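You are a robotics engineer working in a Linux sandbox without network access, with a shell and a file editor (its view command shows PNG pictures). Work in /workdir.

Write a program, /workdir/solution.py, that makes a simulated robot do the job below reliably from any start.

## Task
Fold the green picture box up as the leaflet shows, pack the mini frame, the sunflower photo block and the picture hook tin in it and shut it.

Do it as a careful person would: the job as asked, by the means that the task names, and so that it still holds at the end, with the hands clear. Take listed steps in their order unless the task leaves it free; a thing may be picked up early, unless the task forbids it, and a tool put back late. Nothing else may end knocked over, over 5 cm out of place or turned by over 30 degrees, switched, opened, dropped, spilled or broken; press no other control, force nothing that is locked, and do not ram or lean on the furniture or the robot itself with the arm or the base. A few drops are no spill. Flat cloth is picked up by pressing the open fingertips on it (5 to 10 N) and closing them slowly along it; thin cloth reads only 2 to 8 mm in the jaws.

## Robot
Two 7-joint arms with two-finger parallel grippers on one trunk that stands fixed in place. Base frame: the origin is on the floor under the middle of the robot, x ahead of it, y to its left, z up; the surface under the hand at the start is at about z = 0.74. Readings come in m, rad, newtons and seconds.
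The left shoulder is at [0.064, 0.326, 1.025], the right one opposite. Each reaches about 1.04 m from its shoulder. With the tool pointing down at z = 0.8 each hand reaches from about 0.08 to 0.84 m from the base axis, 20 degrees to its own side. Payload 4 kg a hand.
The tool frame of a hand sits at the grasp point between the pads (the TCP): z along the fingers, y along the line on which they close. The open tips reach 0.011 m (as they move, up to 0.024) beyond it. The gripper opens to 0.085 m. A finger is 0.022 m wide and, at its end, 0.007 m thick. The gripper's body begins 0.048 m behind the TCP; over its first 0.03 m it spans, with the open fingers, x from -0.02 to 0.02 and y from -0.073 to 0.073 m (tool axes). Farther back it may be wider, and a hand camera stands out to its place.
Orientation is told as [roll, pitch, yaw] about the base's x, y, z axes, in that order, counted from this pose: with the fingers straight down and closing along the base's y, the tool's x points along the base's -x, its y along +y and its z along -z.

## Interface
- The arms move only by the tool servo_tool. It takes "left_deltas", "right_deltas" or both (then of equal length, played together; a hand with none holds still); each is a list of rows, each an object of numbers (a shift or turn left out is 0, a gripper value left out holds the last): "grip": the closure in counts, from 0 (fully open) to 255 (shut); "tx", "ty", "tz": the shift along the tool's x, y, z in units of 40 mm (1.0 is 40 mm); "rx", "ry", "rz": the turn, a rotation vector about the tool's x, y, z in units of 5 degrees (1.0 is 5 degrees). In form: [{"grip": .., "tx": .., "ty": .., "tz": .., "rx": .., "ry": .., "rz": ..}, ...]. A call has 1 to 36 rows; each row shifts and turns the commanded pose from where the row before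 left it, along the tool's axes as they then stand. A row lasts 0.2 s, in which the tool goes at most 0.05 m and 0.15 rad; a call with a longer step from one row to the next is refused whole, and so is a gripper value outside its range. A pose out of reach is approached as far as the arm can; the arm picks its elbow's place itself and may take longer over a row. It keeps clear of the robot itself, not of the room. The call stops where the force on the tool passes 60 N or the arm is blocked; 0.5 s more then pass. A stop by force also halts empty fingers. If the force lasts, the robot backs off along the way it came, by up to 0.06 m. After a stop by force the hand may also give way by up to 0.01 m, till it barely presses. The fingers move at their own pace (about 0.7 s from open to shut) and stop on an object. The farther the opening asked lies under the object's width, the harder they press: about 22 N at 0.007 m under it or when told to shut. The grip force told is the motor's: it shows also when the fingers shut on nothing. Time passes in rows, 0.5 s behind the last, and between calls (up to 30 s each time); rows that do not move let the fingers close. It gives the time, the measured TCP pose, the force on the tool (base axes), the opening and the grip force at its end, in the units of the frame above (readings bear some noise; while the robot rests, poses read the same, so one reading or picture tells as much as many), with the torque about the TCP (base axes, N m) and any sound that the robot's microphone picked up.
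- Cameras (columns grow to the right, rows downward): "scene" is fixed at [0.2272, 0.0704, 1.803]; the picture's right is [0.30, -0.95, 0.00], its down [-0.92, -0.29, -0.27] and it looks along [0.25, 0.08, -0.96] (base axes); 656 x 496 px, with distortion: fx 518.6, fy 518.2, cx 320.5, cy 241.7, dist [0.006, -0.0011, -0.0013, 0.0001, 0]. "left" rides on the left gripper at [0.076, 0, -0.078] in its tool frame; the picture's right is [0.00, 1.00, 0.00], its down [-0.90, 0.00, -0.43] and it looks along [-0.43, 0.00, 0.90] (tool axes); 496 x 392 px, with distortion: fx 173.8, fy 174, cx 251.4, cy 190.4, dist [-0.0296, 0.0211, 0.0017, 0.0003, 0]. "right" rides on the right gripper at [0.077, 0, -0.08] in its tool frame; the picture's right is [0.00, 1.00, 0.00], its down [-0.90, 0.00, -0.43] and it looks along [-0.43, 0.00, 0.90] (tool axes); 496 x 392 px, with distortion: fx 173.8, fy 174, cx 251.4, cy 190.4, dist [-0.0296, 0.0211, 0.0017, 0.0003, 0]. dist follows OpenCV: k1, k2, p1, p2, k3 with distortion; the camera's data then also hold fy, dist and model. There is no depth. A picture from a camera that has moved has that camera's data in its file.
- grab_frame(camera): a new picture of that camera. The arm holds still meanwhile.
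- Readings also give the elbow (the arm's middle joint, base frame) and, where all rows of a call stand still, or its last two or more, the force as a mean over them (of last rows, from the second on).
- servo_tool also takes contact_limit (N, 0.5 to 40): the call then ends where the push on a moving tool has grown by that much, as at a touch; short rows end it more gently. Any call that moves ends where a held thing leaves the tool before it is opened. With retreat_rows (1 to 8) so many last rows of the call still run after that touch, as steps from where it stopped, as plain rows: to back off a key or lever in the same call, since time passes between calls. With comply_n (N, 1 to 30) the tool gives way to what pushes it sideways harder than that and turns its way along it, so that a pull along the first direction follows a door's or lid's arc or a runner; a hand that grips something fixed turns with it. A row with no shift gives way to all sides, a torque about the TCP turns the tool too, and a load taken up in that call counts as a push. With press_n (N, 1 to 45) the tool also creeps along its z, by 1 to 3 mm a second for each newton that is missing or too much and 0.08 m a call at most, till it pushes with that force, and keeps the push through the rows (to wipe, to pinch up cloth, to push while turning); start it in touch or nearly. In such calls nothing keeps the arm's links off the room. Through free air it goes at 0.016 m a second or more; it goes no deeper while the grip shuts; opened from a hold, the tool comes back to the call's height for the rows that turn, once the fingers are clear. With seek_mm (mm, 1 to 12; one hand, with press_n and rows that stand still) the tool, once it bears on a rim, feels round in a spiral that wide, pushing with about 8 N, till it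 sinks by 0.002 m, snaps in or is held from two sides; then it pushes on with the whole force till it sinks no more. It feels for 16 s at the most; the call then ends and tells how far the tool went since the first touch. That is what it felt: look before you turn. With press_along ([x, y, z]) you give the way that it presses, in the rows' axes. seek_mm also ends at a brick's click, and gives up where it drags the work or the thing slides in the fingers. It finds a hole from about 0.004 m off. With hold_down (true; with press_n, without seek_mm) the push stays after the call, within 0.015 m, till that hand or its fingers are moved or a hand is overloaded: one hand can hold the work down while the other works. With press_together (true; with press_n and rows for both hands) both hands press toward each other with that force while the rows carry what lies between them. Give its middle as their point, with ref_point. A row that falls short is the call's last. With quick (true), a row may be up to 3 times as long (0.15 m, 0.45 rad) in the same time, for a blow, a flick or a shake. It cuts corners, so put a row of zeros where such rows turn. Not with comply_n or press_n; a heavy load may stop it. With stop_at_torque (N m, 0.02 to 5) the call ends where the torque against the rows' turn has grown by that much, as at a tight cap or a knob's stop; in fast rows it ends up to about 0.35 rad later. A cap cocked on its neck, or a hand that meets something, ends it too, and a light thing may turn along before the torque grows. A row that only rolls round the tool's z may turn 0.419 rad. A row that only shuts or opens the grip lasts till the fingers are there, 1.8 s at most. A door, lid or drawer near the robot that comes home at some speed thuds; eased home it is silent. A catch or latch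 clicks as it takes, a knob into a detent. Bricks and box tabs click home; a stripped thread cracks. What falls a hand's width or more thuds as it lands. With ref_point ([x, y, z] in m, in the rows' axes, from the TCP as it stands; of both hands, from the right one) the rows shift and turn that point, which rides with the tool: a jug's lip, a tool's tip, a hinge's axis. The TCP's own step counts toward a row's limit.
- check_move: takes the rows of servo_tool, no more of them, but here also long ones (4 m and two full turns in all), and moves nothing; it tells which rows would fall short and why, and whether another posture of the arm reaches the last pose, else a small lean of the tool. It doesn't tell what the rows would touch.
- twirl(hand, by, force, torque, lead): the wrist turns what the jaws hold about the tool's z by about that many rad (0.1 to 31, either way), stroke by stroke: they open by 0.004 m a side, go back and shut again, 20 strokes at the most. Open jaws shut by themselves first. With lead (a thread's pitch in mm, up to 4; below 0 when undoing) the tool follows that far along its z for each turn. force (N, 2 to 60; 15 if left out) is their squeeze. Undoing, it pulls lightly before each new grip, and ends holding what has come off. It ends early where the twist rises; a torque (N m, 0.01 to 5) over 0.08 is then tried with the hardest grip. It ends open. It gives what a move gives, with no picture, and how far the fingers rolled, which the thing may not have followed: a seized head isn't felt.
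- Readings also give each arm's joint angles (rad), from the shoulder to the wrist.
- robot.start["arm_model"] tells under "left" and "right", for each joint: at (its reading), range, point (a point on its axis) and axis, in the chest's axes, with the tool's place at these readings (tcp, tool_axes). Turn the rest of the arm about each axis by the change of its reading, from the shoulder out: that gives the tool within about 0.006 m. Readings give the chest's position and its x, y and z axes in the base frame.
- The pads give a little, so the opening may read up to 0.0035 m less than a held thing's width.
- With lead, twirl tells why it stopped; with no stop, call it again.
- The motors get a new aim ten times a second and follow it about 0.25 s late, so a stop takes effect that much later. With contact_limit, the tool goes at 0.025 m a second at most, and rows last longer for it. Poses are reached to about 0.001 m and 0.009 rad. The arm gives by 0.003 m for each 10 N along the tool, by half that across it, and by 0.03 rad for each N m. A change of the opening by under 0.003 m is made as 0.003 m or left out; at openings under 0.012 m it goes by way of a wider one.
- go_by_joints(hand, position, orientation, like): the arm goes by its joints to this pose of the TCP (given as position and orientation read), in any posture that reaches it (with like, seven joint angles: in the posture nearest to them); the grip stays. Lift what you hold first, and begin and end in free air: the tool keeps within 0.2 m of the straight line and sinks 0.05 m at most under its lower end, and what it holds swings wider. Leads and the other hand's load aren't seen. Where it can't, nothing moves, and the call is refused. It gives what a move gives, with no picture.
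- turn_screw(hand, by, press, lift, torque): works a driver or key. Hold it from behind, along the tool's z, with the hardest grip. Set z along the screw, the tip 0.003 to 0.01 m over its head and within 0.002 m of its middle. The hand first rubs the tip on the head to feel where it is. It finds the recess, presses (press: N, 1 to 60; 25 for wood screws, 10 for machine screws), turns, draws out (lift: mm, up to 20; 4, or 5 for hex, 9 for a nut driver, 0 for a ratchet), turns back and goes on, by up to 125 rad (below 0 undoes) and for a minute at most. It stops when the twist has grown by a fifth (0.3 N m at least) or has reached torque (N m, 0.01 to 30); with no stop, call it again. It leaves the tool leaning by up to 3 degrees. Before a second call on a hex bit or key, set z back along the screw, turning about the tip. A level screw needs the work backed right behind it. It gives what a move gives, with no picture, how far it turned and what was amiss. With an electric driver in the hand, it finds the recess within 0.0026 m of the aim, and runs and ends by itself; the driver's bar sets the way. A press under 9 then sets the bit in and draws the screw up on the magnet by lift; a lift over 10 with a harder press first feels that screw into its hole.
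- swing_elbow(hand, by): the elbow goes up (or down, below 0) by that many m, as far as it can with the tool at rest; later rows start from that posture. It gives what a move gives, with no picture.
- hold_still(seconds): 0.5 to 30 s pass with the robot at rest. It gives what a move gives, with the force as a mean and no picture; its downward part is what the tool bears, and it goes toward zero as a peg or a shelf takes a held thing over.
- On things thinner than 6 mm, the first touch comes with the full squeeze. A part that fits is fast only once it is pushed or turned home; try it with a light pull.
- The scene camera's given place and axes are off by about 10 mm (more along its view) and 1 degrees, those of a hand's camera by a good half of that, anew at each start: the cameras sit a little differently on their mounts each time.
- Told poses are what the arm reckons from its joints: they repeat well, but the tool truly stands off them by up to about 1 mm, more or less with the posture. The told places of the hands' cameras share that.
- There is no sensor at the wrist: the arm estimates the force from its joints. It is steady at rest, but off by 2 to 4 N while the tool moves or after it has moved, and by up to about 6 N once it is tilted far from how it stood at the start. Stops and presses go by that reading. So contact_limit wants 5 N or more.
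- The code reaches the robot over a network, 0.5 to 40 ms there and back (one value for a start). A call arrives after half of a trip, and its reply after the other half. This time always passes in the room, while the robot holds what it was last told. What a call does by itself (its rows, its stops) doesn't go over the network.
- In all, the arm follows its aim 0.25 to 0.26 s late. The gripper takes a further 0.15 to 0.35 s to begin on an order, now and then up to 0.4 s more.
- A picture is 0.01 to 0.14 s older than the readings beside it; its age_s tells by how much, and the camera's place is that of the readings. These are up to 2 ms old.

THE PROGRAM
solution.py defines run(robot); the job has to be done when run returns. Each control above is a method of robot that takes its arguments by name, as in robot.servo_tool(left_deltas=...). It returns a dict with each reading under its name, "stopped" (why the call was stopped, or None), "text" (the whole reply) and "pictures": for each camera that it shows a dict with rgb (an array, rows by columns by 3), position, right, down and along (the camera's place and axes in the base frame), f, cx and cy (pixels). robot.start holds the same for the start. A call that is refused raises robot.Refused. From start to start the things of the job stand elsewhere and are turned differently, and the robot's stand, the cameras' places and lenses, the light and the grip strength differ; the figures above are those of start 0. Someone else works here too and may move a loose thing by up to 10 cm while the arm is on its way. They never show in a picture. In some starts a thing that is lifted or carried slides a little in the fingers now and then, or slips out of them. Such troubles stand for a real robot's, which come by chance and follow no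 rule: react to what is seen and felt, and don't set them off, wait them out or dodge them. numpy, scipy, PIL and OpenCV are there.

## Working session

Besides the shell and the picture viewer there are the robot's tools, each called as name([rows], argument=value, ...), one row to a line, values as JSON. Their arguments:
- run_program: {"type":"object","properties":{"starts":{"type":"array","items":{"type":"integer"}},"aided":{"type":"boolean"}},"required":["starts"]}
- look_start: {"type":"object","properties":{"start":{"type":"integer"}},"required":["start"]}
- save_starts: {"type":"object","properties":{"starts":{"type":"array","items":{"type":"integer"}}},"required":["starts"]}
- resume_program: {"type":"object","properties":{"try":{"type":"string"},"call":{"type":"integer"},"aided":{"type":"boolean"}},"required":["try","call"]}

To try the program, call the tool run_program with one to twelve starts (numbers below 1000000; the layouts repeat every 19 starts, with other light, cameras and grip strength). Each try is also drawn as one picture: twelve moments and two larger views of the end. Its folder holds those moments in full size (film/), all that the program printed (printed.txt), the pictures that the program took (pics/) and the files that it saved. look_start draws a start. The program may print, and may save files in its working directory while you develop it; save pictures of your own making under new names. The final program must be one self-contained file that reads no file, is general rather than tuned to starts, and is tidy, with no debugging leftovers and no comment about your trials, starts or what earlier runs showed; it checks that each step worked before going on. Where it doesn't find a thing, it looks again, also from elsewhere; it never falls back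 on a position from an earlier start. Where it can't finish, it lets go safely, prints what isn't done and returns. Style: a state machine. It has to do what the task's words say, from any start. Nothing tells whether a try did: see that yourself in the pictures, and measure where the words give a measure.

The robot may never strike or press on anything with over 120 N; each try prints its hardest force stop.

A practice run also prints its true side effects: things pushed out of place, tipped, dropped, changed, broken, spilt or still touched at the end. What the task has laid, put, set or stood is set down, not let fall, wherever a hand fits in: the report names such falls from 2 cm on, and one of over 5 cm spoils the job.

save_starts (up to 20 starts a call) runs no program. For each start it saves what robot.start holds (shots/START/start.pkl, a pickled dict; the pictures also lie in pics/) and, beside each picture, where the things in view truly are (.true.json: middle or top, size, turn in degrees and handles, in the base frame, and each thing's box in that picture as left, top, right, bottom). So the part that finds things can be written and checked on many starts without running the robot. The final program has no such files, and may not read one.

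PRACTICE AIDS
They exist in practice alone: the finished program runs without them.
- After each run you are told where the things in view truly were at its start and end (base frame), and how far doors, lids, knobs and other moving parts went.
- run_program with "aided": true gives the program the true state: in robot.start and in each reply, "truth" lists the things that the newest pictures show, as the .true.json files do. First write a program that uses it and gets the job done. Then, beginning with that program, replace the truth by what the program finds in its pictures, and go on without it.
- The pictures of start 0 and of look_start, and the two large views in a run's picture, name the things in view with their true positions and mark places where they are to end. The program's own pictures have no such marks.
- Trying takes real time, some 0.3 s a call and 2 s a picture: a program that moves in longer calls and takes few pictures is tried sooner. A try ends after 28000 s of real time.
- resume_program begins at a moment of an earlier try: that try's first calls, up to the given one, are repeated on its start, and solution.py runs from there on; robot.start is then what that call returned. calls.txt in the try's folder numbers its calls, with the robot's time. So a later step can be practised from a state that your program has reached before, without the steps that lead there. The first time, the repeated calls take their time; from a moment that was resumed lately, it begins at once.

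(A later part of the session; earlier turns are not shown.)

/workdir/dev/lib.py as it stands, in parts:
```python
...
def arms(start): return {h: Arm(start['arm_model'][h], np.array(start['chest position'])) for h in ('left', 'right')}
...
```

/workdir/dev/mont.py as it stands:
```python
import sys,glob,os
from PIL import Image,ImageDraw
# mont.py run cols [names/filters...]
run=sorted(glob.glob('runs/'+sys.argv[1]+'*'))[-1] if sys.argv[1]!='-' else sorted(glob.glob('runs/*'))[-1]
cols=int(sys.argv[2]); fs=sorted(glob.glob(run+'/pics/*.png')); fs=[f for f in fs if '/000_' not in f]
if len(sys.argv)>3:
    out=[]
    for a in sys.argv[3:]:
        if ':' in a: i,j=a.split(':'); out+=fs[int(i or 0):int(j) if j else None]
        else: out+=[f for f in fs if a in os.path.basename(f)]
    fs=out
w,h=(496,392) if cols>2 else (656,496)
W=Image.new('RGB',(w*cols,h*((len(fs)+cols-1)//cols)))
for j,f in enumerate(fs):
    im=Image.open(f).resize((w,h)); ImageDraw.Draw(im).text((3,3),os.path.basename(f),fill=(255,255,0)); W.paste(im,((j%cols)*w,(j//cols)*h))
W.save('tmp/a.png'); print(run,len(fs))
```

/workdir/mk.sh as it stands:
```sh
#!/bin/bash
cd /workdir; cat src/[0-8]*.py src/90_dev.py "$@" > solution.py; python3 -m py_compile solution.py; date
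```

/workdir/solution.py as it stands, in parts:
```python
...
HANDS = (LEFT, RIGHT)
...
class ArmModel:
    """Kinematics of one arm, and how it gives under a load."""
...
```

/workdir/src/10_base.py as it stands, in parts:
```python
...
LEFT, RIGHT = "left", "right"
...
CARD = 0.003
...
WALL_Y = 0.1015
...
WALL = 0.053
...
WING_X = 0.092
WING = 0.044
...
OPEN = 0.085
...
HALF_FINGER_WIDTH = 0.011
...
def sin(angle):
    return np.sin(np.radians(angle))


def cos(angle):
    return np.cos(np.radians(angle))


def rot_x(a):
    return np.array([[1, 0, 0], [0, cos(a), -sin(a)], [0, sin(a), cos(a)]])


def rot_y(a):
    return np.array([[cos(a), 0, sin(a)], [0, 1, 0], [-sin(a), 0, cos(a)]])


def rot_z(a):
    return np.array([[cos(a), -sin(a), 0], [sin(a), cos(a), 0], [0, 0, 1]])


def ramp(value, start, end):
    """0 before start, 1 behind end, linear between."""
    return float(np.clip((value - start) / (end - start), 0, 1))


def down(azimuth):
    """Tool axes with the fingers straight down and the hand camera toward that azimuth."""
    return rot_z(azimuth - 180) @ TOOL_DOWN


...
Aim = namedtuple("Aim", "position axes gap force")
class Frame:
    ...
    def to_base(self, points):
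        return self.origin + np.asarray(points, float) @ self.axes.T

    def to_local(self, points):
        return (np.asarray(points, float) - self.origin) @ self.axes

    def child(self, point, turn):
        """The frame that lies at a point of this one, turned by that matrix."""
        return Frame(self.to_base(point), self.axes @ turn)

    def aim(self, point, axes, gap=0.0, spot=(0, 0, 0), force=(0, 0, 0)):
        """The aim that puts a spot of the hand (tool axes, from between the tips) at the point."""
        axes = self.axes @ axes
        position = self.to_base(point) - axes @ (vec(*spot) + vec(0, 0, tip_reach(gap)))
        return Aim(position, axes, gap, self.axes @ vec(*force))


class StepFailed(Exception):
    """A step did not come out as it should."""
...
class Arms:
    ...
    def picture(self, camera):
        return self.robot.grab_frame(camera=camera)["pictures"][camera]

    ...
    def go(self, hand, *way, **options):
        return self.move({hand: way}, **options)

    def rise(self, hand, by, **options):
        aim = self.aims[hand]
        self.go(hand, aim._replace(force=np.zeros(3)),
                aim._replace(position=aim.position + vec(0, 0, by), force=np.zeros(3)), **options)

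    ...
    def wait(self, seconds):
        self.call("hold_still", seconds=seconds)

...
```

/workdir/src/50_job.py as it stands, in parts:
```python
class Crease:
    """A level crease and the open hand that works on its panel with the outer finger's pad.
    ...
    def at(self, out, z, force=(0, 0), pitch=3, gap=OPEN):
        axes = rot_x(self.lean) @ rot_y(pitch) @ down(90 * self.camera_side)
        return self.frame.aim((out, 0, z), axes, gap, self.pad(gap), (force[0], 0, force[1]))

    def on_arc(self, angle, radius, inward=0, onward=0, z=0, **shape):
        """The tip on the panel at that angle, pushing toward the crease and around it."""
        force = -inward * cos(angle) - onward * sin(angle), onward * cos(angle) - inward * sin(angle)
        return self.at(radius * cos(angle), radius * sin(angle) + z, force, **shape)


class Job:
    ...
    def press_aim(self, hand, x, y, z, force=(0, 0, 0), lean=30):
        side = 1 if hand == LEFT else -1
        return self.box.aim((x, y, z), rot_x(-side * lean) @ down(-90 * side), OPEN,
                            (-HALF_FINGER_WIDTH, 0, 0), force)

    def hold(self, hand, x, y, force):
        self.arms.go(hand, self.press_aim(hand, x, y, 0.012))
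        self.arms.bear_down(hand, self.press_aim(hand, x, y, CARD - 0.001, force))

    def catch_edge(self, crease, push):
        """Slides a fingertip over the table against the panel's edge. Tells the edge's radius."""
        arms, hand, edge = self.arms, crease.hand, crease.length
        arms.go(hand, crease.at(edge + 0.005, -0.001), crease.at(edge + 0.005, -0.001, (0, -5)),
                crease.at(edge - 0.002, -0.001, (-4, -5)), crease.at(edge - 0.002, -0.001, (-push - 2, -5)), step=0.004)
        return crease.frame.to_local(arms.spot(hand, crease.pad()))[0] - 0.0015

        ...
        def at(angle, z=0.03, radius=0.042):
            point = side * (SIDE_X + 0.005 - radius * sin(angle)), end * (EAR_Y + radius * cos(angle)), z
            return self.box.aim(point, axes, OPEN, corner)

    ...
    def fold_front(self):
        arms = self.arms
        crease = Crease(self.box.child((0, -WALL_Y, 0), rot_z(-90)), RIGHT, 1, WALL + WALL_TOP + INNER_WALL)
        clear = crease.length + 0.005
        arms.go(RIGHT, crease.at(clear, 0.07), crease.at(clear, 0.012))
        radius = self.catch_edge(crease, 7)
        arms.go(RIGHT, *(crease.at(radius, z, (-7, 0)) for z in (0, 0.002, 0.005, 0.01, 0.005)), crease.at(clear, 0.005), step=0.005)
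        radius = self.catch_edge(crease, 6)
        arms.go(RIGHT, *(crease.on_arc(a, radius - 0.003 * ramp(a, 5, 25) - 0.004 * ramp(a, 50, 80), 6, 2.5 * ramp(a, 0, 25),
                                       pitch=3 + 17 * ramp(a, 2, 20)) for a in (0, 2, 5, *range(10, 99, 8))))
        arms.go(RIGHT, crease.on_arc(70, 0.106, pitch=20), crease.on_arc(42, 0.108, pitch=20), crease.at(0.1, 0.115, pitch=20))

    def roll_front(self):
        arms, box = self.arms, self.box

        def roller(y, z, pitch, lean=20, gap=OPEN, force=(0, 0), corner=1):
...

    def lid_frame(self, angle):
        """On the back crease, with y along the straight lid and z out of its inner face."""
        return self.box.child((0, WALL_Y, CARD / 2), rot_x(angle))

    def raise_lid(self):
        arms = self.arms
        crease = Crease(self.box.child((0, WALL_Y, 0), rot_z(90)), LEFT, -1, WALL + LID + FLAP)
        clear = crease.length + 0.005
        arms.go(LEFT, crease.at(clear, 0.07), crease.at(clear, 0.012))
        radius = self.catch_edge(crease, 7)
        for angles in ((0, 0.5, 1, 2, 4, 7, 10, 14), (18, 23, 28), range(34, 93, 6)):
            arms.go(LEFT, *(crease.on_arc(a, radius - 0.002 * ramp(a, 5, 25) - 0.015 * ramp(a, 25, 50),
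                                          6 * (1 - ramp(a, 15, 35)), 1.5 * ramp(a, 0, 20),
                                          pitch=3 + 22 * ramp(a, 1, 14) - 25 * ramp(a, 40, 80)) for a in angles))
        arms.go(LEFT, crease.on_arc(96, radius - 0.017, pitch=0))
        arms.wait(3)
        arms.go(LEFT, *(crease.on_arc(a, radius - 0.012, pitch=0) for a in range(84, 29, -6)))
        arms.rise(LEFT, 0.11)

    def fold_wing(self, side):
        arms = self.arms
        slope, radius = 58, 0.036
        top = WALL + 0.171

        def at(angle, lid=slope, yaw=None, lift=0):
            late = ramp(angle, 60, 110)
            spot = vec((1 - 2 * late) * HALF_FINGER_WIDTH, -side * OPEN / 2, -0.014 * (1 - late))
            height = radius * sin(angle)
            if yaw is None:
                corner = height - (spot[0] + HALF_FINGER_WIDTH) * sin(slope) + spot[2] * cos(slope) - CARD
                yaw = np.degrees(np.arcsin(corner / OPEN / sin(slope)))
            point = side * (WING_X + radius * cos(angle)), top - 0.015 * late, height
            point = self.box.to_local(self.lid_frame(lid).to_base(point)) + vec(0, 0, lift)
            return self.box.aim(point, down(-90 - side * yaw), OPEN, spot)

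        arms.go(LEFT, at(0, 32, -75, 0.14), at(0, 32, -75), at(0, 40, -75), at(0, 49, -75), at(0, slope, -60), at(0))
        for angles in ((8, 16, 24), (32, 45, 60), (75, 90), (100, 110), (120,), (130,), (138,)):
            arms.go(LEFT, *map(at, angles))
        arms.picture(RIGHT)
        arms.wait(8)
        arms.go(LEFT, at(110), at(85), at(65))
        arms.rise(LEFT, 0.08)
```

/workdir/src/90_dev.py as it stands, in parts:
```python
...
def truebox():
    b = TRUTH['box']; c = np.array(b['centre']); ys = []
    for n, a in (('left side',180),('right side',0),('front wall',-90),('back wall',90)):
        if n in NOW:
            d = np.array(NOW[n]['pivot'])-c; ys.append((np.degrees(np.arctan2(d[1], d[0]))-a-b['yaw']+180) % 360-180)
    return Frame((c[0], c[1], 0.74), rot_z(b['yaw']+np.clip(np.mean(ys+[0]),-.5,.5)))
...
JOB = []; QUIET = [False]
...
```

View /workdir/tmp/a.png

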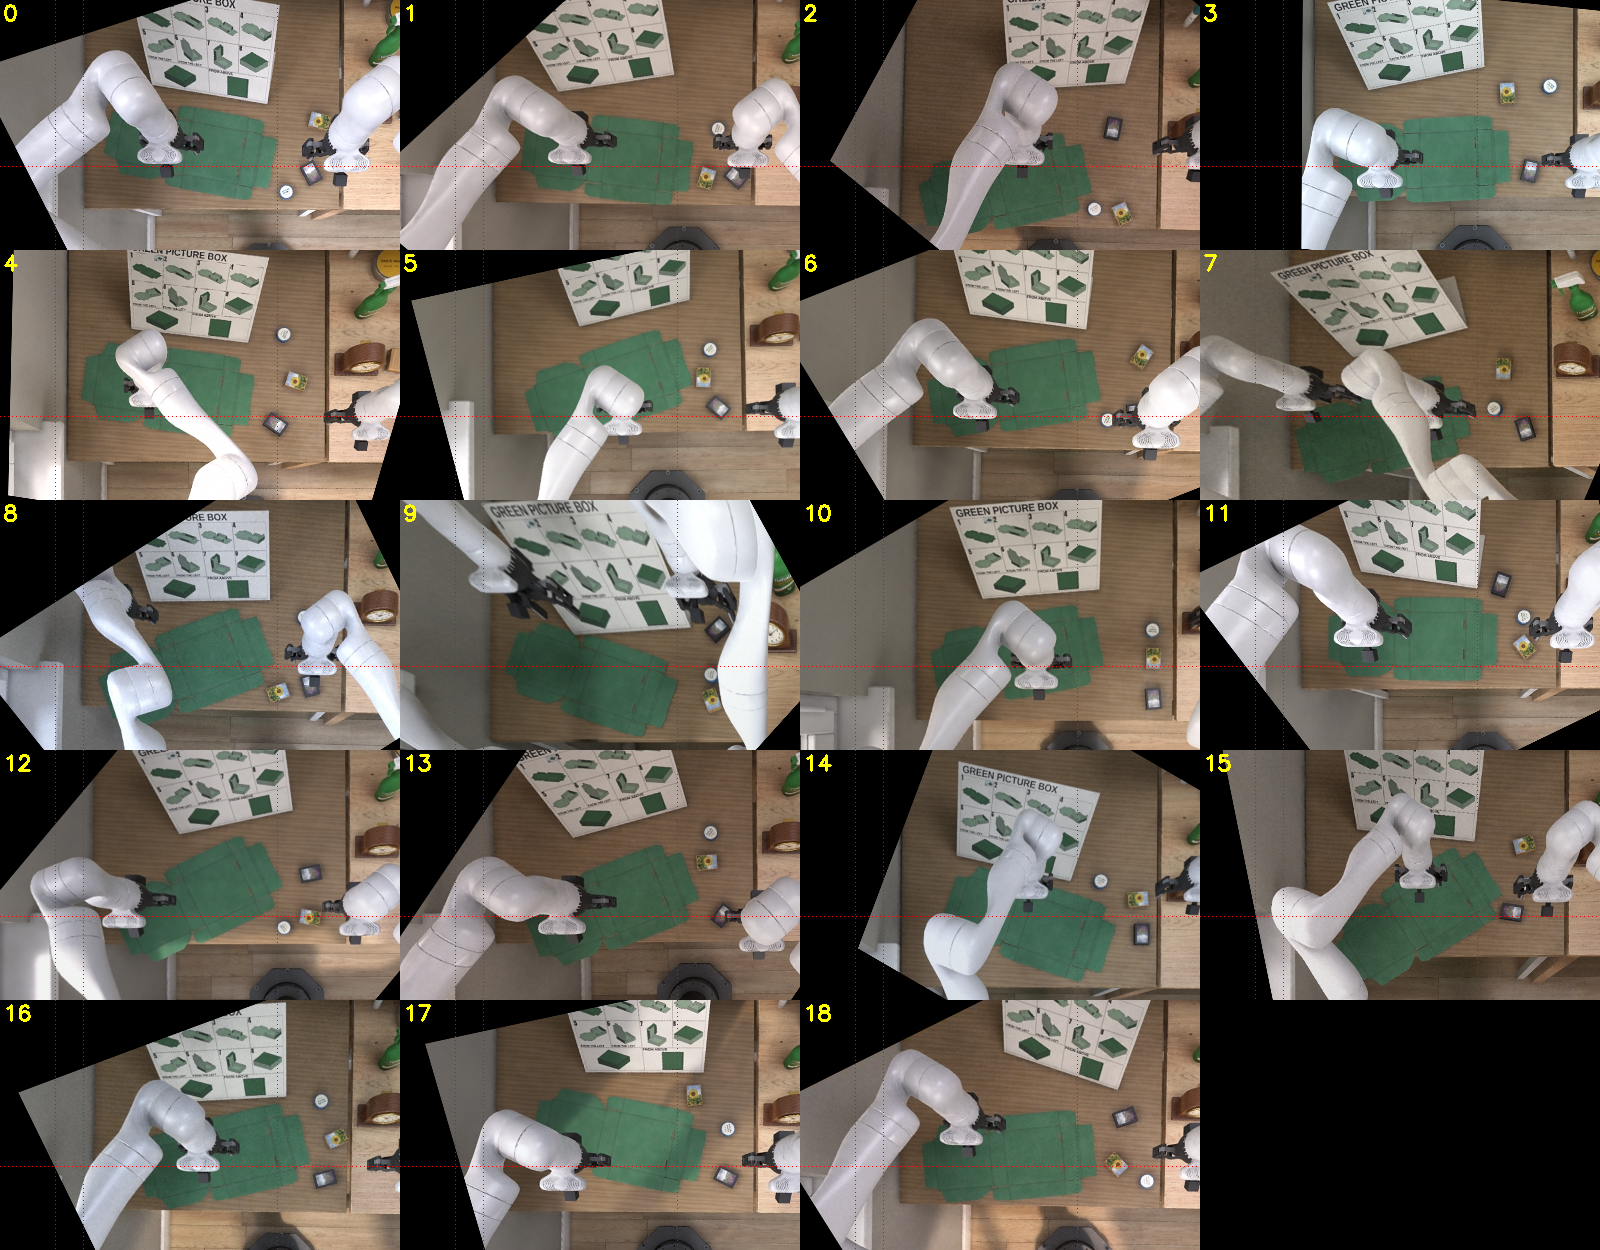

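```bash
cd /workdir && cat > tmp/fk.py <<'E'
import sys,pickle,numpy as np
sys.path.insert(0,'/workdir')
from solution import *
st=pickle.load(open('/workdir/shots/0/start.pkl','rb'))
M={h:ArmModel(st['arm_model'][h],np.array(st['chest position'])) for h in HANDS}
def pts(m,j):
    turn, shift = np.eye(3), np.zeros(3); P=[]
    steps = Rotation.from_rotvec(m.joint_axes * (np.array(j) - m.zero)[:, None]).as_matrix()
    for axis, point, step in zip(m.joint_axes, m.points, steps):
        P.append(turn @ point + shift); shift = shift + turn @ (point - step @ point); turn = turn @ step
    return np.array(P+[turn@m.tcp+shift])
if __name__=='__main__':
    print(pts(M['left'],[-0.71, 1.131, -0.604, 0.874, 0.241, 1.433, 0.49]))
    L=pickle.load(open('runs/026_start0/log.pkl','rb'))
    for n,r,c,a in L: print(n,r['left_joint angles'],r['left_elbow'],r['left_orientation'],r['right_joint angles'],r['right_force'])
    print(M['left'].low,M['left'].high)
E
python3 tmp/fk.py
```

```text
[[0.0601 0.3301 0.8964]
 [0.0565 0.3341 1.0248]
 [0.1967 0.463  1.1143]
 [0.3434 0.5821 1.2071]
 [0.5391 0.6237 1.1482]
 [0.6374 0.6472 1.1167]
 [0.6258 0.5893 0.96  ]
 [0.6158 0.5404 0.8271]]
1 [0.187, 0.859, -0.452, 1.295, 0.384, 1.073, -0.499] [0.3729, 0.2771, 1.3021] [0.0, -0.002, 2.956] [0.997, 0.86, -0.182, 1.272, 0.529, 0.995, -0.003] [0.3, -0.6, 0.2]
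2 [-0.461, 0.951, -0.471, 1.065, 0.407, 1.213, 0.209] [0.3631, 0.4869, 1.2708] [0.0, -0.004, 2.955] [0.997, 0.86, -0.182, 1.272, 0.529, 0.995, -0.003] [0.5, -0.1, 0.0]
3 [-0.459, 0.949, -0.469, 1.068, 0.408, 1.21, 0.206] [0.3628, 0.486, 1.272] [-0.004, -0.003, 2.957] [0.372, 0.998, -0.618, 1.267, 0.3, 0.576, 0.525] [2.9, 0.1, -1.7]
4 [-0.459, 0.949, -0.469, 1.068, 0.408, 1.21, 0.206] [0.3621, 0.4859, 1.2721] [-0.004, -0.002, 2.957] [0.387, 1.098, -0.578, 1.293, 0.328, 0.449, 0.538] [2.0, 0.9, -0.6]
5 [-0.459, 0.949, -0.469, 1.068, 0.408, 1.21, 0.206] [0.3629, 0.4861, 1.272] [-0.004, -0.002, 2.957] [0.382, 1.11, -0.569, 1.33, 0.333, 0.379, 0.536] [3.2, 4.9, 16.6]
6 [-0.459, 0.949, -0.469, 1.068, 0.408, 1.21, 0.206] [0.362, 0.486, 1.272] [-0.004, -0.002, 2.957] [0.386, 1.108, -0.565, 1.332, 0.333, 0.379, 0.531] [4.2, 3.2, 16.1]
7 [-0.459, 0.949, -0.469, 1.068, 0.408, 1.21, 0.206] [0.3629, 0.486, 1.2721] [-0.004, -0.002, 2.957] [0.389, 1.101, -0.555, 1.356, 0.337, 0.34, 0.522] [7.3, 3.3, 27.9]
8 [-0.607, 1.04, -0.45, 1.187, 0.408, 1.026, 0.319] [0.353, 0.541, 1.2401] [0.045, -0.002, 2.959] [0.387, 1.101, -0.555, 1.361, 0.337, 0.333, 0.524] [8.0, 4.1, 31.1]
9 [-0.604, 1.051, -0.459, 1.227, 0.449, 0.977, 0.271] [0.3562, 0.541, 1.237] [0.031, 0.002, 2.965] [0.387, 1.1, -0.555, 1.363, 0.337, 0.335, 0.522] [5.5, 1.3, 31.8]
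10 [-0.71, 1.131, -0.604, 0.874, 0.241, 1.433, 0.49] [0.3429, 0.582, 1.2069] [0.358, -0.007, 2.96] [0.387, 1.096, -0.555, 1.363, 0.335, 0.339, 0.522] [1.4, -2.0, 4.5]
[-3.0543 -2.1991 -3.0543  0.0349 -3.0543 -2.042  -3.0543] [3.0543 2.1991 3.0543 2.5307 3.0543 2.042  3.0543]
```

```bash
cd /workdir && python3 - <<'E'
s=open('src/50_job.py').read()
old=s[s.index("        radius = self.catch_edge(crease, 7)\n        for angles"):s.index("        arms.go(LEFT, crease.on_arc(96")]
new='''        radius = self.catch_edge(crease, 6)
        arms.go(LEFT, *(crease.at(radius, z, (-6, 0)) for z in (0, 0.002, 0.005, 0.01, 0.015, 0.02, 0.015, 0.01)), crease.at(clear, 0.01), step=0.005)
        radius = self.catch_edge(crease, 6)
        for angles in ((0, 0.5, 1, 2, 4), (7, 10, 14), (18, 23, 28), (34, 40, 46), range(52, 93, 6)):
            arms.go(LEFT, *(crease.on_arc(a, radius - 0.002 * ramp(a, 5, 25) - 0.015 * ramp(a, 35, 60),
                                          7 * (1 - ramp(a, 30, 50)), 1.5 * ramp(a, 0, 20),
                                          pitch=3 + 10 * ramp(a, 10, 35) - 13 * ramp(a, 50, 80)) for a in angles))
'''
s=s.replace(old,new); open('src/50_job.py','w').write(s)
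E
cat > dev/x.py <<'E'
def experiment(robot):
    j = Job(robot); JOB.append(j); a = j.arms; j.box = box = truebox()
    a.aims[LEFT] = l = a.aims[LEFT]._replace(gap=0.0)
    goal = box.child((0, -0.07, 0), rot_z(5))
    a.go(LEFT, Aim(goal.to_base(box.to_local(l.position)), goal.axes @ box.axes.T @ l.axes, 0.0, np.zeros(3)), step=0.012)
    a.go(LEFT, *[a.aims[LEFT]._replace(gap=0.025)] * 3)
    a.rise(LEFT, 0.07)
    j.box = box = truebox()
    a.go(LEFT, box.aim((0.05, 0.3, 0.1), down(0), OPEN))
    a.go(RIGHT, j.press_aim(RIGHT, 0, -0.02, 0.08))
    j.hold(RIGHT, 0, -0.02, (0, 2, -42))
    j.box = truebox()
    j.raise_lid()
    a.picture('left')
    j.fold_wing(1)
    j.fold_wing(-1)
    a.picture('left'); a.picture('right'); a.picture('scene')
E
./mk.sh dev/x.py
```

```text
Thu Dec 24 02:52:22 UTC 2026
```

resume_program(try="025_start0", call=86, aided=true)

```text
start 0: the program ran to its end; ended at 335 s after 50 calls; force stops 0; side effects: picture box is still touched; picture: runs/027_start0/film.png
truly, at the start (base frame, m): green picture box middle [0.552, 0.218, 0.741], turned -10.0 degrees; mini frame middle [0.479, -0.131, 0.748], turned -62.0 degrees; green picture box inside top [0.553, 0.22, 0.743], turned -10.0 degrees; sunflower photo block middle [0.664, -0.159, 0.748], turned -14.0 degrees; picture hook tin middle [0.409, -0.04, 0.748], turned -66.0 degrees; green picture box left side middle [0.431, 0.24, 0.741], turned to 0.0 degrees (shut 90.0, open 0.0); green picture box left back ear middle [0.454, 0.366, 0.741], turned to 0.0 degrees (shut 90.0, open 0.0); green picture box back wall middle [0.575, 0.344, 0.741], turned to -0.0 degrees (shut 90.0, open 0.0); green picture box left front ear middle [0.408, 0.115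, 0.741], turned to -0.0 degrees (shut 90.0, open 0.0); green picture box front wall middle [0.529, 0.092, 0.741], turned to -0.0 degrees (shut 90.0, open 0.0); green picture box wall top middle [0.524, 0.062, 0.741], turned to -0.0 degrees (shut 90.0, open 0.0); green picture box right side middle [0.673, 0.196, 0.741], turned to 0.0 degrees (shut 90.0, open 0.0); green picture box left lid wing middle [0.487, 0.489, 0.741], turned to 0.0 degrees (shut 90.0, open 0.0); green picture box inner wall middle [0.518, 0.033, 0.741], turned to 0.0 degrees (shut 90.0, open 0.0); green picture box right back ear middle [0.696, 0.321, 0.741], turned to 0.0 degrees (shut 90.0, open 0.0); green picture box lid middle [0.598, 0.465, 0.741], turned to 0.0 degrees (shut 90.0, open 0.0)
truly, at the end (base frame, m): green picture box middle [0.539, 0.131, 0.741], turned -5.0 degrees; mini frame middle [0.479, -0.131, 0.748], turned -62.0 degrees; green picture box inside top [0.54, 0.133, 0.743], turned -5.0 degrees; sunflower photo block middle [0.664, -0.159, 0.748], turned -14.0 degrees; picture hook tin middle [0.397, -0.093, 0.748], turned -65.0 degrees; green picture box inner wall middle [0.53, 0.037, 0.77], turned to 99.4 degrees (shut 90.0, open 0.0); green picture box front wall middle [0.53, 0.03, 0.768], turned to 89.6 degrees (shut 90.0, open 0.0); green picture box wall top middle [0.53, 0.033, 0.795], turned to 79.7 degrees (shut 90.0, open 0.0); green picture box left side middle [0.443, 0.14, 0.768], turned to 88.7 degrees (shut 90.0, open 0.0); green picture box left front ear middle [0.463, 0.04, 0.769], turned to 89.6 degrees (shut 90.0, open 0.0); green picture box right side middle [0.636, 0.122, 0.768], turned to 88.7 degrees (shut 90.0, open 0.0); green picture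 box left back ear middle [0.481, 0.244, 0.769], turned to 72.5 degrees (shut 90.0, open 0.0); green picture box back wall middle [0.551, 0.259, 0.741], turned to 0.1 degrees (shut 90.0, open 0.0); green picture box right back ear middle [0.619, 0.232, 0.769], turned to 70.4 degrees (shut 90.0, open 0.0); green picture box lid middle [0.563, 0.381, 0.746], turned to 2.9 degrees (shut 90.0, open 0.0); green picture box left lid wing middle [0.451, 0.396, 0.747], turned to 0.3 degrees (shut 90.0, open 0.0)
truly, parts that move: green picture box left side turns from 90 (shut) to 0 (open) degrees: 0 at the start, 0 to 88.8 on the way, 88.7 at the end; green picture box left back ear turns from 90 (shut) to 0 (open) degrees: 0 at the start, 0 to 72.6 on the way, 72.5 at the end; green picture box back wall turns from 90 (shut) to 0 (open) degrees: -0 at the start, -0 to 10.1 on the way, 0.1 at the end; green picture box left front ear turns from 90 (shut) to 0 (open) degrees: -0 at the start, -0 to 90 on the way, 89.6 at the end; green picture box front wall turns from 90 (shut) to 0 (open) degrees: -0 at the start, -0 to 90.5 on the way, 89.6 at the end; green picture box wall top turns from 90 (shut) to 0 (open) degrees: -0 at the start, -0 to 79.7 on the way, 79.7 at the end; green picture box right side turns from 90 (shut) to 0 (open) degrees: 0 at the start, 0 to 88.8 on the way, 88.7 at the end; green picture box left lid wing turns from 90 (shut) to 0 (open) degrees: 0 at the start, 0 to 0.3 on the way, 0.3 at the end
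riment:541  |l 51.5,300.3,101.6 F1,0,-2 g84.6
5 259s experiment:542  |r -1.3,-10.9,86.0 F-3,-0,1 g85.0
6 260s hold:344  |r -0.3,-10.9,18.5 F-1,-0,0 g85.0
7 262s bear_down:280  |r -2.5,-11.0,7.4 F-3,-3,-15 g86.2
8 263s bear_down:284  |r -2.7,-10.9,7.3 F-3,-2,-17 g86.2
9 264s bear_down:285  |r -5.1,-10.6,6.6 F-5,-6,-31 g87.0
10 265s raise_lid:439  |l 1.8,355.6,16.2 F2,1,-1 g85.0
11 267s catch_edge:350  |l 0.3,349.3,1.1 F-0,-10,-2 g85.4
12 271s raise_lid:441 box=0.540,0.132,0.741,-5,0  |l 0.5,357.0,13.8 F1,-0,-1 g84.6
13 273s catch_edge:350  |l -0.6,349.8,1.2 F2,-8,-3 g85.4
14 274s raise_lid:444 bw=2 lid=3 |l 0.8,348.5,23.4 F3,-8,-2 g85.4
15 276s raise_lid:444 bw=6 lid=10 fl=2 |l 1.0,339.4,74.9 F3,-7,-1 g85.4
16 277s raise_lid:444 bw=10 lid=22 fl=4 |l 0.8,311.8,143.0 F2,-3,-3 g85.0
17 278s raise_lid:444 bw=0 lid=3 fl=1 |l 1.9,254.6,211.2 F2,-2,-2 g84.6
18 281s raise_lid:444  |l 0.7,68.6,271.3 F1,-0,0 g84.6
19 282s raise_lid:447  |l 1.0,33.1,270.0 F1,-1,-2 g84.6
20 285s wait:297 
21 288s raise_lid:449  |l 2.4,300.6,138.8 F1,1,-1 g84.6
22 289s raise_lid:450  |l 2.3,299.9,250.1 F1,0,0 g85.0
23 pic left experiment:546 RB=70
24 294s fold_wing:468  |l 86.0,213.7,178.4 F3,-0,0 g84.6
25 295s fold_wing:470  |l 82.5,211.5,186.5 F0,-1,1 g84.6
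26 296s fold_wing:470  |l 68.9,208.0,195.3 F1,-0,0 g84.6
27 297s fold_wing:470  |l 52.6,197.9,197.5 F3,-0,-2 g84.6
28 298s fold_wing:470  |l 37.7,193.4,197.5 F0,-1,-0 g84.6
29 299s fold_wing:470  |l 32.1,194.4,195.9 F1,1,-0 g84.6
30 299s fold_wing:470  |l 25.9,195.0,193.9 F1,-1,-3 g84.6
31 300s fold_wing:470  |l 23.2,195.3,192.3 F3,1,-2 g84.6
32 pic right fold_wing:471 
33 309s wait:297 
34 310s fold_wing:473  |l 67.0,204.7,195.2 F1,-1,-2 g84.6
35 312s fold_wing:474  |l 67.1,205.3,276.3 F2,0,-1 g84.6
36 317s fold_wing:468 box=0.539,0.131,0.741,-5,0  |l -82.3,216.2,178.2 F2,-1,-1 g84.6
37 318s fold_wing:470  |l -78.2,212.8,185.8 F1,0,-0 g84.6
38 320s fold_wing:470  |l -64.9,209.6,194.8 F0,-1,-0 g84.6
39 321s fold_wing:470  |l -48.4,198.8,197.9 F2,1,-1 g84.6
40 322s fold_wing:470  |l -34.2,194.6,197.0 F0,0,-0 g84.6
41 322s fold_wing:470  |l -28.4,194.5,195.2 F2,-0,-0 g84.6
42 323s fold_wing:470  |l -22.8,195.3,194.0 F2,-1,-2 g84.6
43 324s fold_wing:470  |l -18.6,196.3,191.6 F2,-1,-2 g84.6
44 pic right fold_wing:471 
45 332s wait:297 
46 334s fold_wing:473  |l -63.2,207.3,195.8 F0,-1,0 g84.6
47 335s fold_wing:474  |l -63.2,206.6,275.7 F1,-0,-1 g84.6
48 pic left experiment:549 
49 pic right experiment:549 
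50 pic scene experiment:549
```

```bash
cd /workdir && python3 - <<'E'
s=open('src/50_job.py').read()
old=s[s.index("    def raise_lid"):s.index("    def fold_wing")]
new='''    def raise_lid(self):
        arms = self.arms
        radius = WALL + 0.115
        crease = Crease(self.box.child((-WING_X, WALL_Y + radius - HALF_FINGER_WIDTH, 0), rot_z(180)), LEFT, 1, WING)
        arms.go(LEFT, crease.at(WING + 0.005, 0.07), crease.at(WING + 0.005, 0.012))
        x = -WING_X - self.catch_edge(crease, 8)

        def at(angle, push=9, out=0):
            axes = rot_x(20 * ramp(angle, 45, 90)) @ rot_z(-35 * ramp(angle, 10, 70)) @ rot_y(-3) @ down(-90)
            force = push, -2 * sin(angle), 2.5 * cos(angle) * ramp(angle, 0, 12)
            return self.box.aim((x - out, WALL_Y + radius * cos(angle), radius * sin(angle)), axes, OPEN,
                                (-HALF_FINGER_WIDTH, OPEN / 2, 0), force)

        for angles in ((0, 0.5, 1.5, 4, 8, 13, 19, 25), (31, 38, 45, 52, 59), (66, 73, 80, 87, 94)):
            arms.go(LEFT, *map(at, angles))
        if NOW['back wall']['now'] < 60: raise StepFailed('lost')
        arms.wait(3)
        arms.go(LEFT, *map(at, (85, 75, 65, 55, 45)), at(45, 0, 0.006))
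        arms.rise(LEFT, 0.14)

'''
s=s.replace(old,new); open('src/50_job.py','w').write(s)
E
cat > dev/x.py <<'E'
def experiment(robot):
    j = Job(robot); JOB.append(j); a = j.arms; j.box = box = truebox()
    j.raise_lid()
    a.picture('left')
    j.fold_wing(-1)
    a.picture('left'); a.picture('right'); a.picture('scene')
E
./mk.sh dev/x.py
```

```text
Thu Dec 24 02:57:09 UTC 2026
```

resume_program(try="027_start0", call=95, aided=true)

```text
start 0: the program ran to its end; ended at 275 s after 5 calls; force stops 0; side effects: picture box is still touched; picture: runs/028_start0/film.png
truly, at the start (base frame, m): green picture box middle [0.552, 0.218, 0.741], turned -10.0 degrees; mini frame middle [0.479, -0.131, 0.748], turned -62.0 degrees; green picture box inside top [0.553, 0.22, 0.743], turned -10.0 degrees; sunflower photo block middle [0.664, -0.159, 0.748], turned -14.0 degrees; picture hook tin middle [0.409, -0.04, 0.748], turned -66.0 degrees; green picture box left side middle [0.431, 0.24, 0.741], turned to 0.0 degrees (shut 90.0, open 0.0); green picture box left back ear middle [0.454, 0.366, 0.741], turned to 0.0 degrees (shut 90.0, open 0.0); green picture box back wall middle [0.575, 0.344, 0.741], turned to -0.0 degrees (shut 90.0, open 0.0); green picture box left front ear middle [0.408, 0.115, 0.741], turned to -0.0 degrees (shut 90.0, open 0.0); green picture box front wall middle [0.529, 0.092, 0.741], turned to -0.0 degrees (shut 90.0, open 0.0); green picture box wall top middle [0.524, 0.062, 0.741], turned to -0.0 degrees (shut 90.0, open 0.0); green picture box right side middle [0.673, 0.196, 0.741], turned to 0.0 degrees (shut 90.0, open 0.0); green picture box left lid wing middle [0.487, 0.489, 0.741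], turned to 0.0 degrees (shut 90.0, open 0.0); green picture box inner wall middle [0.518, 0.033, 0.741], turned to 0.0 degrees (shut 90.0, open 0.0); green picture box right back ear middle [0.696, 0.321, 0.741], turned to 0.0 degrees (shut 90.0, open 0.0); green picture box lid middle [0.598, 0.465, 0.741], turned to 0.0 degrees (shut 90.0, open 0.0)
truly, at the end (base frame, m): green picture box middle [0.541, 0.131, 0.741], turned -6.0 degrees; mini frame middle [0.479, -0.131, 0.748], turned -62.0 degrees; green picture box inside top [0.542, 0.133, 0.743], turned -6.0 degrees; sunflower photo block middle [0.664, -0.159, 0.748], turned -14.0 degrees; picture hook tin middle [0.397, -0.093, 0.748], turned -65.0 degrees; green picture box inner wall middle [0.531, 0.037, 0.77], turned to 99.5 degrees (shut 90.0, open 0.0); green picture box front wall middle [0.53, 0.03, 0.768], turned to 89.6 degrees (shut 90.0, open 0.0); green picture box wall top middle [0.53, 0.033, 0.795], turned to 79.6 degrees (shut 90.0, open 0.0); green picture box left side middle [0.445, 0.142, 0.768], turned to 88.7 degrees (shut 90.0, open 0.0); green picture box left front ear middle [0.463, 0.041, 0.769], turned to 89.6 degrees (shut 90.0, open 0.0); green picture box right side middle [0.638, 0.12, 0.768], turned to 88.5 degrees (shut 90.0, open 0.0); green picture box right front ear middle [0.598, 0.026, 0.769], turned to 89.9 degrees (shut 90.0, open 0.0); green picture box left back ear middle [0.485, 0.245, 0.769], turned to 72.6 degrees (shut 90.0, open 0.0); green picture box back wall middle [0.556, 0.259, 0.741], turned to 0.1 degrees (shut 90.0, open 0.0); green picture box right back ear middle [0.623, 0.231, 0.769], turned to 70.7 degrees (shut 90.0, open 0.0); green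 picture box left lid wing middle [0.458, 0.397, 0.746], turned to 0.7 degrees (shut 90.0, open 0.0)
truly, parts that move: green picture box left side turns from 90 (shut) to 0 (open) degrees: 0 at the start, 0 to 88.8 on the way, 88.7 at the end; green picture box left back ear turns from 90 (shut) to 0 (open) degrees: 0 at the start, 0 to 72.6 on the way, 72.6 at the end; green picture box back wall turns from 90 (shut) to 0 (open) degrees: -0 at the start, -0 to 11.5 on the way, 0.1 at the end; green picture box left front ear turns from 90 (shut) to 0 (open) degrees: -0 at the start, -0 to 89.6 on the way, 89.6 at the end; green picture box front wall turns from 90 (shut) to 0 (open) degrees: -0 at the start, -0 to 89.7 on the way, 89.6 at the end; green picture box wall top turns from 90 (shut) to 0 (open) degrees: -0 at the start, -0 to 79.6 on the way, 79.6 at the end; green picture box right side turns from 90 (shut) to 0 (open) degrees: 0 at the start, 0 to 88.8 on the way, 88.5 at the end; green picture box left lid wing turns from 90 (shut) to 0 (open) degrees: 0 at the start, 0 to 5.2 on the way, 0.7 at the end
1 268s raise_lid:439 box=0.540,0.133,0.741,-5,0 Ls=89 Rs=89 RF=90 LB=73 RB=70 fw=90 wt=80 iw=100 |l -98.0,260.0,14.3 F2,-2,-0 g84.6
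2 270s catch_edge:350 box=0.540,0.132,0.741,-6,0  |l -93.5,260.7,1.5 F9,-1,-2 g85.4
3 272s raise_lid:449 box=0.541,0.131,0.741,-6,0 bw=12 lid=20 Lw=5 |l -94.5,236.3,73.3 F6,1,3 g85.0
4 274s raise_lid:449 bw=0 lid=2 Lw=1 |l -99.2,157.3,145.4 F3,0,0 g84.6
5 275s raise_lid:449  |l -102.5,56.9,159.6 F-1,-1,-1 g84.6
FAILED lost
```

```bash
cd /workdir && python3 - <<'E'
s=open('src/50_job.py').read()
s=s[:s.index("    def lid_frame")]+'''    def lid_frame(self, back, slope):
        """On the lid's crease, with y along the lid and z out of its inner face."""
        return self.box.child((0, WALL_Y + WALL * cos(back), CARD / 2 + WALL * sin(back)), rot_x(slope))

    def wing_aim(self, side, angle, gap, back=90, slope=90, lift=0, off=0):
        """The left hand astride a wing of the raised lid."""
        tilt = np.interp(angle, (30, 130), (15 if side < 0 else 0, 40))
        wing = self.lid_frame(back, slope).child((side * WING_X, 0.148 + lift, 0), rot_x(-90) @ rot_z(-side * angle))
        return wing.aim((side * 0.029, 0, 0), rot_y(side * tilt) @ down(0), gap, (0, 0, off))

    def behind_wing(self, side, back, slope, depth, push=0, pitch=3):
        lid = self.lid_frame(back, slope)
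        point = self.box.to_local(lid.to_base((side * (WING_X + 0.029), 0.177 - depth, -CARD / 2)))
        return self.box.aim(point, rot_x(-pitch) @ down(0), OPEN, (0, -OPEN / 2, 0),
                            (0, -push * cos(slope + 12), -push * sin(slope - 12)))

    def raise_lid(self):
        arms = self.arms
        crease = Crease(self.box.child((-WING_X - 0.029, WALL_Y + WALL, 0), rot_z(90)), LEFT, -1, 0.177)
        arms.go(LEFT, crease.at(0.182, 0.07), crease.at(0.182, 0.012))
        short = 0.177 - self.catch_edge(crease, 6)

        def at(slope):
            depth = short + np.interp(slope, (0, 25, 45, 90), (0, 0.0015, 0.006, 0.016))
            return self.behind_wing(-1, min(0.36 * slope, 9), slope, depth, 7 * (1 - ramp(slope, 40, 60)),
                                    np.interp(slope, (10, 40, 60, 90), (3, 14, 14, 0)))

        for angles in ((0, 0.5, 1.5, 4, 8, 13, 19, 25), (31, 38, 45, 52), (60, 70, 80, 90)):
            arms.go(LEFT, *map(at, angles))
        if NOW['lid']['now'] < 60: raise StepFailed('lost')
        self.pinch_wing(-1, 9)
        for backs in ((15, 22, 30), (45, 60, 75, 90)):
            arms.go(LEFT, *(self.wing_aim(-1, 0, 0, back, lift=0.003) for back in backs))

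    def pinch_wing(self, side, back):
        self.arms.go(LEFT, *(self.wing_aim(side, 0, gap, back, 90 + np.degrees(gap / 2 / 0.16)) ._replace(axes=self.wing_aim(side, 0, gap, back).axes) for gap in (0.06, 0.06, 0.04, 0.04, 0.02, 0.02, 0, 0, 0, 0)))

    def fold_wing(self, side):
        arms = self.arms
        for angles in ((8, 16, 24, 32, 45), (60, 75, 90), (105, 120), (130, 140), (148,)):
            arms.go(LEFT, *(self.wing_aim(side, a, 0) for a in angles))
        arms.picture(RIGHT)
        arms.wait(8)
        arms.go(LEFT, *(self.wing_aim(side, a, 0) for a in (125, 110, 95, 80)))
        arms.go(LEFT, *(self.wing_aim(side, 80, 0, back) for back in (75, 60)), *[self.wing_aim(side, 80, 0.02, 60)] * 3,
                self.wing_aim(side, 80, 0.02, 60, off=0.05))
'''
open('src/50_job.py','w').write(s)
E
cat > dev/x.py <<'E'
def experiment(robot):
    j = Job(robot); JOB.append(j); a = j.arms; j.box = box = truebox()
    j.raise_lid()
    a.picture('right')
    j.fold_wing(-1)
    a.wait(2)
    a.picture('left'); a.picture('right'); a.picture('scene')
E
./mk.sh dev/x.py
```

```text
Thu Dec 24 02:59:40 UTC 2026
```

resume_program(try="027_start0", call=95, aided=true)

```text
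start 0: the program ran to its end; ended at 304 s after 22 calls; force stops 0; side effects: picture box is still touched; picture: runs/029_start0/film.png
truly, at the start (base frame, m): green picture box middle [0.552, 0.218, 0.741], turned -10.0 degrees; mini frame middle [0.479, -0.131, 0.748], turned -62.0 degrees; green picture box inside top [0.553, 0.22, 0.743], turned -10.0 degrees; sunflower photo block middle [0.664, -0.159, 0.748], turned -14.0 degrees; picture hook tin middle [0.409, -0.04, 0.748], turned -66.0 degrees; green picture box left side middle [0.431, 0.24, 0.741], turned to 0.0 degrees (shut 90.0, open 0.0); green picture box left back ear middle [0.454, 0.366, 0.741], turned to 0.0 degrees (shut 90.0, open 0.0); green picture box back wall middle [0.575, 0.344, 0.741], turned to -0.0 degrees (shut 90.0, open 0.0); green picture box left front ear middle [0.408, 0.115, 0.741], turned to -0.0 degrees (shut 90.0, open 0.0); green picture box front wall middle [0.529, 0.092, 0.741], turned to -0.0 degrees (shut 90.0, open 0.0); green picture box wall top middle [0.524, 0.062, 0.741], turned to -0.0 degrees (shut 90.0, open 0.0); green picture box right side middle [0.673, 0.196, 0.741], turned to 0.0 degrees (shut 90.0, open 0.0); green picture box left lid wing middle [0.487, 0.489, 0.741], turned to 0.0 degrees (shut 90.0, open 0.0); green picture box inner wall middle [0.518, 0.033, 0.741], turned to 0.0 degrees (shut 90.0, open 0.0); green picture box right back ear middle [0.696, 0.321, 0.741], turned to 0.0 degrees (shut 90.0, open 0.0); green picture box lid middle [0.598, 0.465, 0.741], turned to 0.0 degrees (shut 90.0, open 0.0)
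truly, at the end (base frame, m): green picture box middle [0.544, 0.129, 0.741], turned -4.0 degrees; mini frame middle [0.479, -0.131, 0.748], turned -62.0 degrees; green picture box inside top [0.544, 0.13, 0.743], turned -4.0 degrees; sunflower photo block middle [0.664, -0.159, 0.748], turned -14.0 degrees; picture hook tin middle [0.397, -0.093, 0.748], turned -65.0 degrees; green picture box inner wall middle [0.536, 0.034, 0.77], turned to 104.2 degrees (shut 90.0, open 0.0); green picture box front wall middle [0.536, 0.027, 0.768], turned to 89.7 degrees (shut 90.0, open 0.0); green picture box wall top middle [0.536, 0.03, 0.795], turned to 74.7 degrees (shut 90.0, open 0.0); green picture box left side middle [0.447, 0.136, 0.768], turned to 88.4 degrees (shut 90.0, open 0.0); green picture box left front ear middle [0.468, 0.036, 0.769], turned to 89.9 degrees (shut 90.0, open 0.0); green picture box right side middle [0.641, 0.121, 0.768], turned to 88.4 degrees (shut 90.0, open 0.0); green picture box left back ear middle [0.483, 0.236, 0.769], turned to 80.9 degrees (shut 90.0, open 0.0); green picture box right back ear middle [0.62, 0.226, 0.769], turned to 80.9 degrees (shut 90.0, open 0.0); green picture box back wall middle [0.553, 0.254, 0.753], turned to 25.4 degrees (shut 90.0, open 0.0); green picture box left lid wing middle [0.461, 0.312, 0.863], turned to 78.8 degrees (shut 90.0, open 0.0); green picture box lid flap middle [0.563, 0.38, 0.953], turned to -13.7 degrees (shut 90.0, open 0.0)
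truly, parts that move: green picture box left side turns from 90 (shut) to 0 (open) degrees: 0 at the start, 0 to 88.8 on the way, 88.4 at the end; green picture box left back ear turns from 90 (shut) to 0 (open) degrees: 0 at the start, 0 to 87.4 on the way, 80.9 at the end; green picture box back wall turns from 90 (shut) to 0 (open) degrees: -0 at the start, -0 to 64.5 on the way, 25.4 at the end; green picture box left front ear turns from 90 (shut) to 0 (open) degrees: -0 at the start, -0 to 90.1 on the way, 89.9 at the end; green picture box front wall turns from 90 (shut) to 0 (open) degrees: -0 at the start, -0 to 89.7 on the way, 89.7 at the end; green picture box wall top turns from 90 (shut) to 0 (open) degrees: -0 at the start, -0 to 79.6 on the way, 74.7 at the end; green picture box right side turns from 90 (shut) to 0 (open) degrees: 0 at the start, 0 to 88.8 on the way, 88.4 at the end; green picture box left lid wing turns from 90 (shut) to 0 (open) degrees: 0 at the start, -0.4 to 143.3 on the way, 78.8 at the end
1 266s raise_lid:450 box=0.540,0.133,0.741,-5,0 Ls=89 Rs=89 LB=73 RB=70 fw=90 wt=80 iw=100 |l -120.2,294.6,14.4 F1,-1,-0 g84.6
2 269s catch_edge:350 box=0.540,0.132,0.741,-5,0  |l -120.6,291.4,1.2 F1,-10,-5 g85.4
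3 271s raise_lid:459 bw=10 lid=15 |l -121.3,274.0,89.0 F1,-6,-1 g85.4
4 272s raise_lid:459 bw=1 lid=52 |l -121.4,221.3,152.8 F3,-3,-3 g85.0
5 274s raise_lid:459 bw=5 lid=84 |l -120.3,114.9,169.6 F2,-2,-1 g85.0
6 276s pinch_wing:466 bw=7 lid=83 |l -119.6,155.9,157.4 F2,1,-1 g3.1
7 277s raise_lid:463 box=0.539,0.131,0.748,-5,4 bw=13 lid=74 |l -119.4,151.1,179.0 F0,-2,14 g2.7
8 279s raise_lid:463 box=0.539,0.130,0.759,-5,10 RB=72 bw=14 lid=79 Lw=3 |l -119.7,110.9,205.0 F-1,-9,16 g7.0
9 pic right experiment:538 LF=90 RF=90
10 281s fold_wing:471 LB=74 wt=79 iw=100 bw=15 Lw=46 |l -110.9,90.0,200.9 F1,-8,12 g5.9
11 284s fold_wing:471 box=0.540,0.130,0.759,-5,10 LB=75 Lw=89 |l -91.9,78.4,200.2 F5,-7,15 g3.1
12 285s fold_wing:471 box=0.543,0.131,0.757,-5,9 LB=76 wt=77 iw=102 Lw=116 |l -80.6,80.1,201.1 F7,-9,11 g4.7
13 287s fold_wing:471 box=0.544,0.131,0.755,-6,8 LB=77 lid=77 Lw=133 fl=-21 |l -74.5,87.5,201.0 F8,-7,10 g5.5
14 288s fold_wing:471 box=0.543,0.130,0.753,-5,7 lid=75 Lw=137 fl=-31 |l -71.4,93.0,200.9 F11,-6,11 g5.9
15 pic right fold_wing:472 bw=21
16 296s wait:297 box=0.544,0.129,0.741,-4,0 LB=87 wt=75 iw=104 bw=61 lid=36 Lw=143 fl=-24
17 299s fold_wing:474 bw=64 lid=31 Lw=79 fl=-14 |l -97.8,78.4,206.0 F-3,-4,1 g3.1
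18 302s fold_wing:475 LB=81 RB=81 bw=25 |l -103.2,81.9,239.3 F0,1,-2 g19.9
19 304s wait:297 
20 pic left experiment:541 
21 pic right experiment:541 
22 pic scene experiment:541
```

```bash
cd /workdir && python3 -c "
import pickle
L=pickle.load(open('runs/029_start0/log.pkl','rb'))
for n,r,c,a in L: print(n,r['right_force'],r['right_position'],r['left_moment'],r['left_finger_force'],r['left_elbow'])
"; python3 dev/mont.py - 3
```

```text
1 [6.0, 6.1, 34.0] [0.5329, 0.1171, 0.7562] [-0.09, -0.28, -0.06] 0.0 [0.2879, 0.4881, 1.3411]
2 [4.1, 4.8, 34.1] [0.5327, 0.1161, 0.7561] [0.23, -0.09, 0.03] 0.6 [0.2992, 0.4809, 1.336]
3 [3.6, 4.2, 35.5] [0.5326, 0.1159, 0.756] [0.14, -0.13, -0.13] 0.6 [0.2331, 0.4929, 1.3719]
4 [3.3, 3.8, 36.1] [0.5326, 0.1158, 0.756] [0.15, 0.12, 0.02] 0.5 [0.201, 0.475, 1.394]
5 [3.2, 4.0, 36.5] [0.5325, 0.1157, 0.756] [-0.34, -0.3, 0.0] 0.4 [0.209, 0.3789, 1.415]
6 [3.4, 3.8, 36.3] [0.5324, 0.1157, 0.756] [-0.27, -0.41, -0.11] 16.3 [0.1341, 0.381, 1.4359]
7 [0.3, -1.2, 44.5] [0.532, 0.1151, 0.7611] [-0.19, -0.21, -0.37] 16.5 [0.1169, 0.3721, 1.44]
8 [-5.6, -8.8, 50.6] [0.5322, 0.1136, 0.77] [0.26, 0.2, -0.09] 22.0 [0.1071, 0.359, 1.4422]
10 [-5.4, -7.7, 47.5] [0.5326, 0.1138, 0.7695] [0.14, 0.18, -0.01] 20.7 [0.166, 0.3299, 1.4319]
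11 [-4.3, -7.3, 47.2] [0.5339, 0.1141, 0.7698] [-0.07, -0.32, -0.07] 16.7 [0.2631, 0.2551, 1.3863]
12 [-1.5, -4.1, 43.3] [0.5358, 0.1148, 0.7683] [-0.21, -0.71, -0.3] 19.3 [0.3269, 0.2142, 1.329]
13 [1.0, -2.0, 39.2] [0.5365, 0.115, 0.7664] [0.38, -0.63, -0.63] 20.1 [0.358, 0.1979, 1.2908]
14 [3.3, -4.2, 38.8] [0.5361, 0.1142, 0.7653] [0.77, -0.21, -1.55] 19.9 [0.3649, 0.1962, 1.282]
16 [7.3, -0.3, 35.7] [0.5359, 0.1121, 0.756] [0.2, -0.18, -0.48] 18.0 [0.3671, 0.198, 1.2809]
17 [6.9, -0.3, 36.0] [0.5357, 0.1121, 0.756] [-0.04, 0.17, -0.11] 17.6 [0.2139, 0.245, 1.4071]
18 [6.9, -0.1, 35.8] [0.5355, 0.1121, 0.756] [-0.04, -0.18, -0.34] 0.0 [0.197, 0.2559, 1.416]
19 [6.8, -0.1, 35.8] [0.5354, 0.1121, 0.756] [-0.06, -0.18, -0.33] 0.1 [0.1981, 0.2561, 1.4149]
runs/029_start0 5
```

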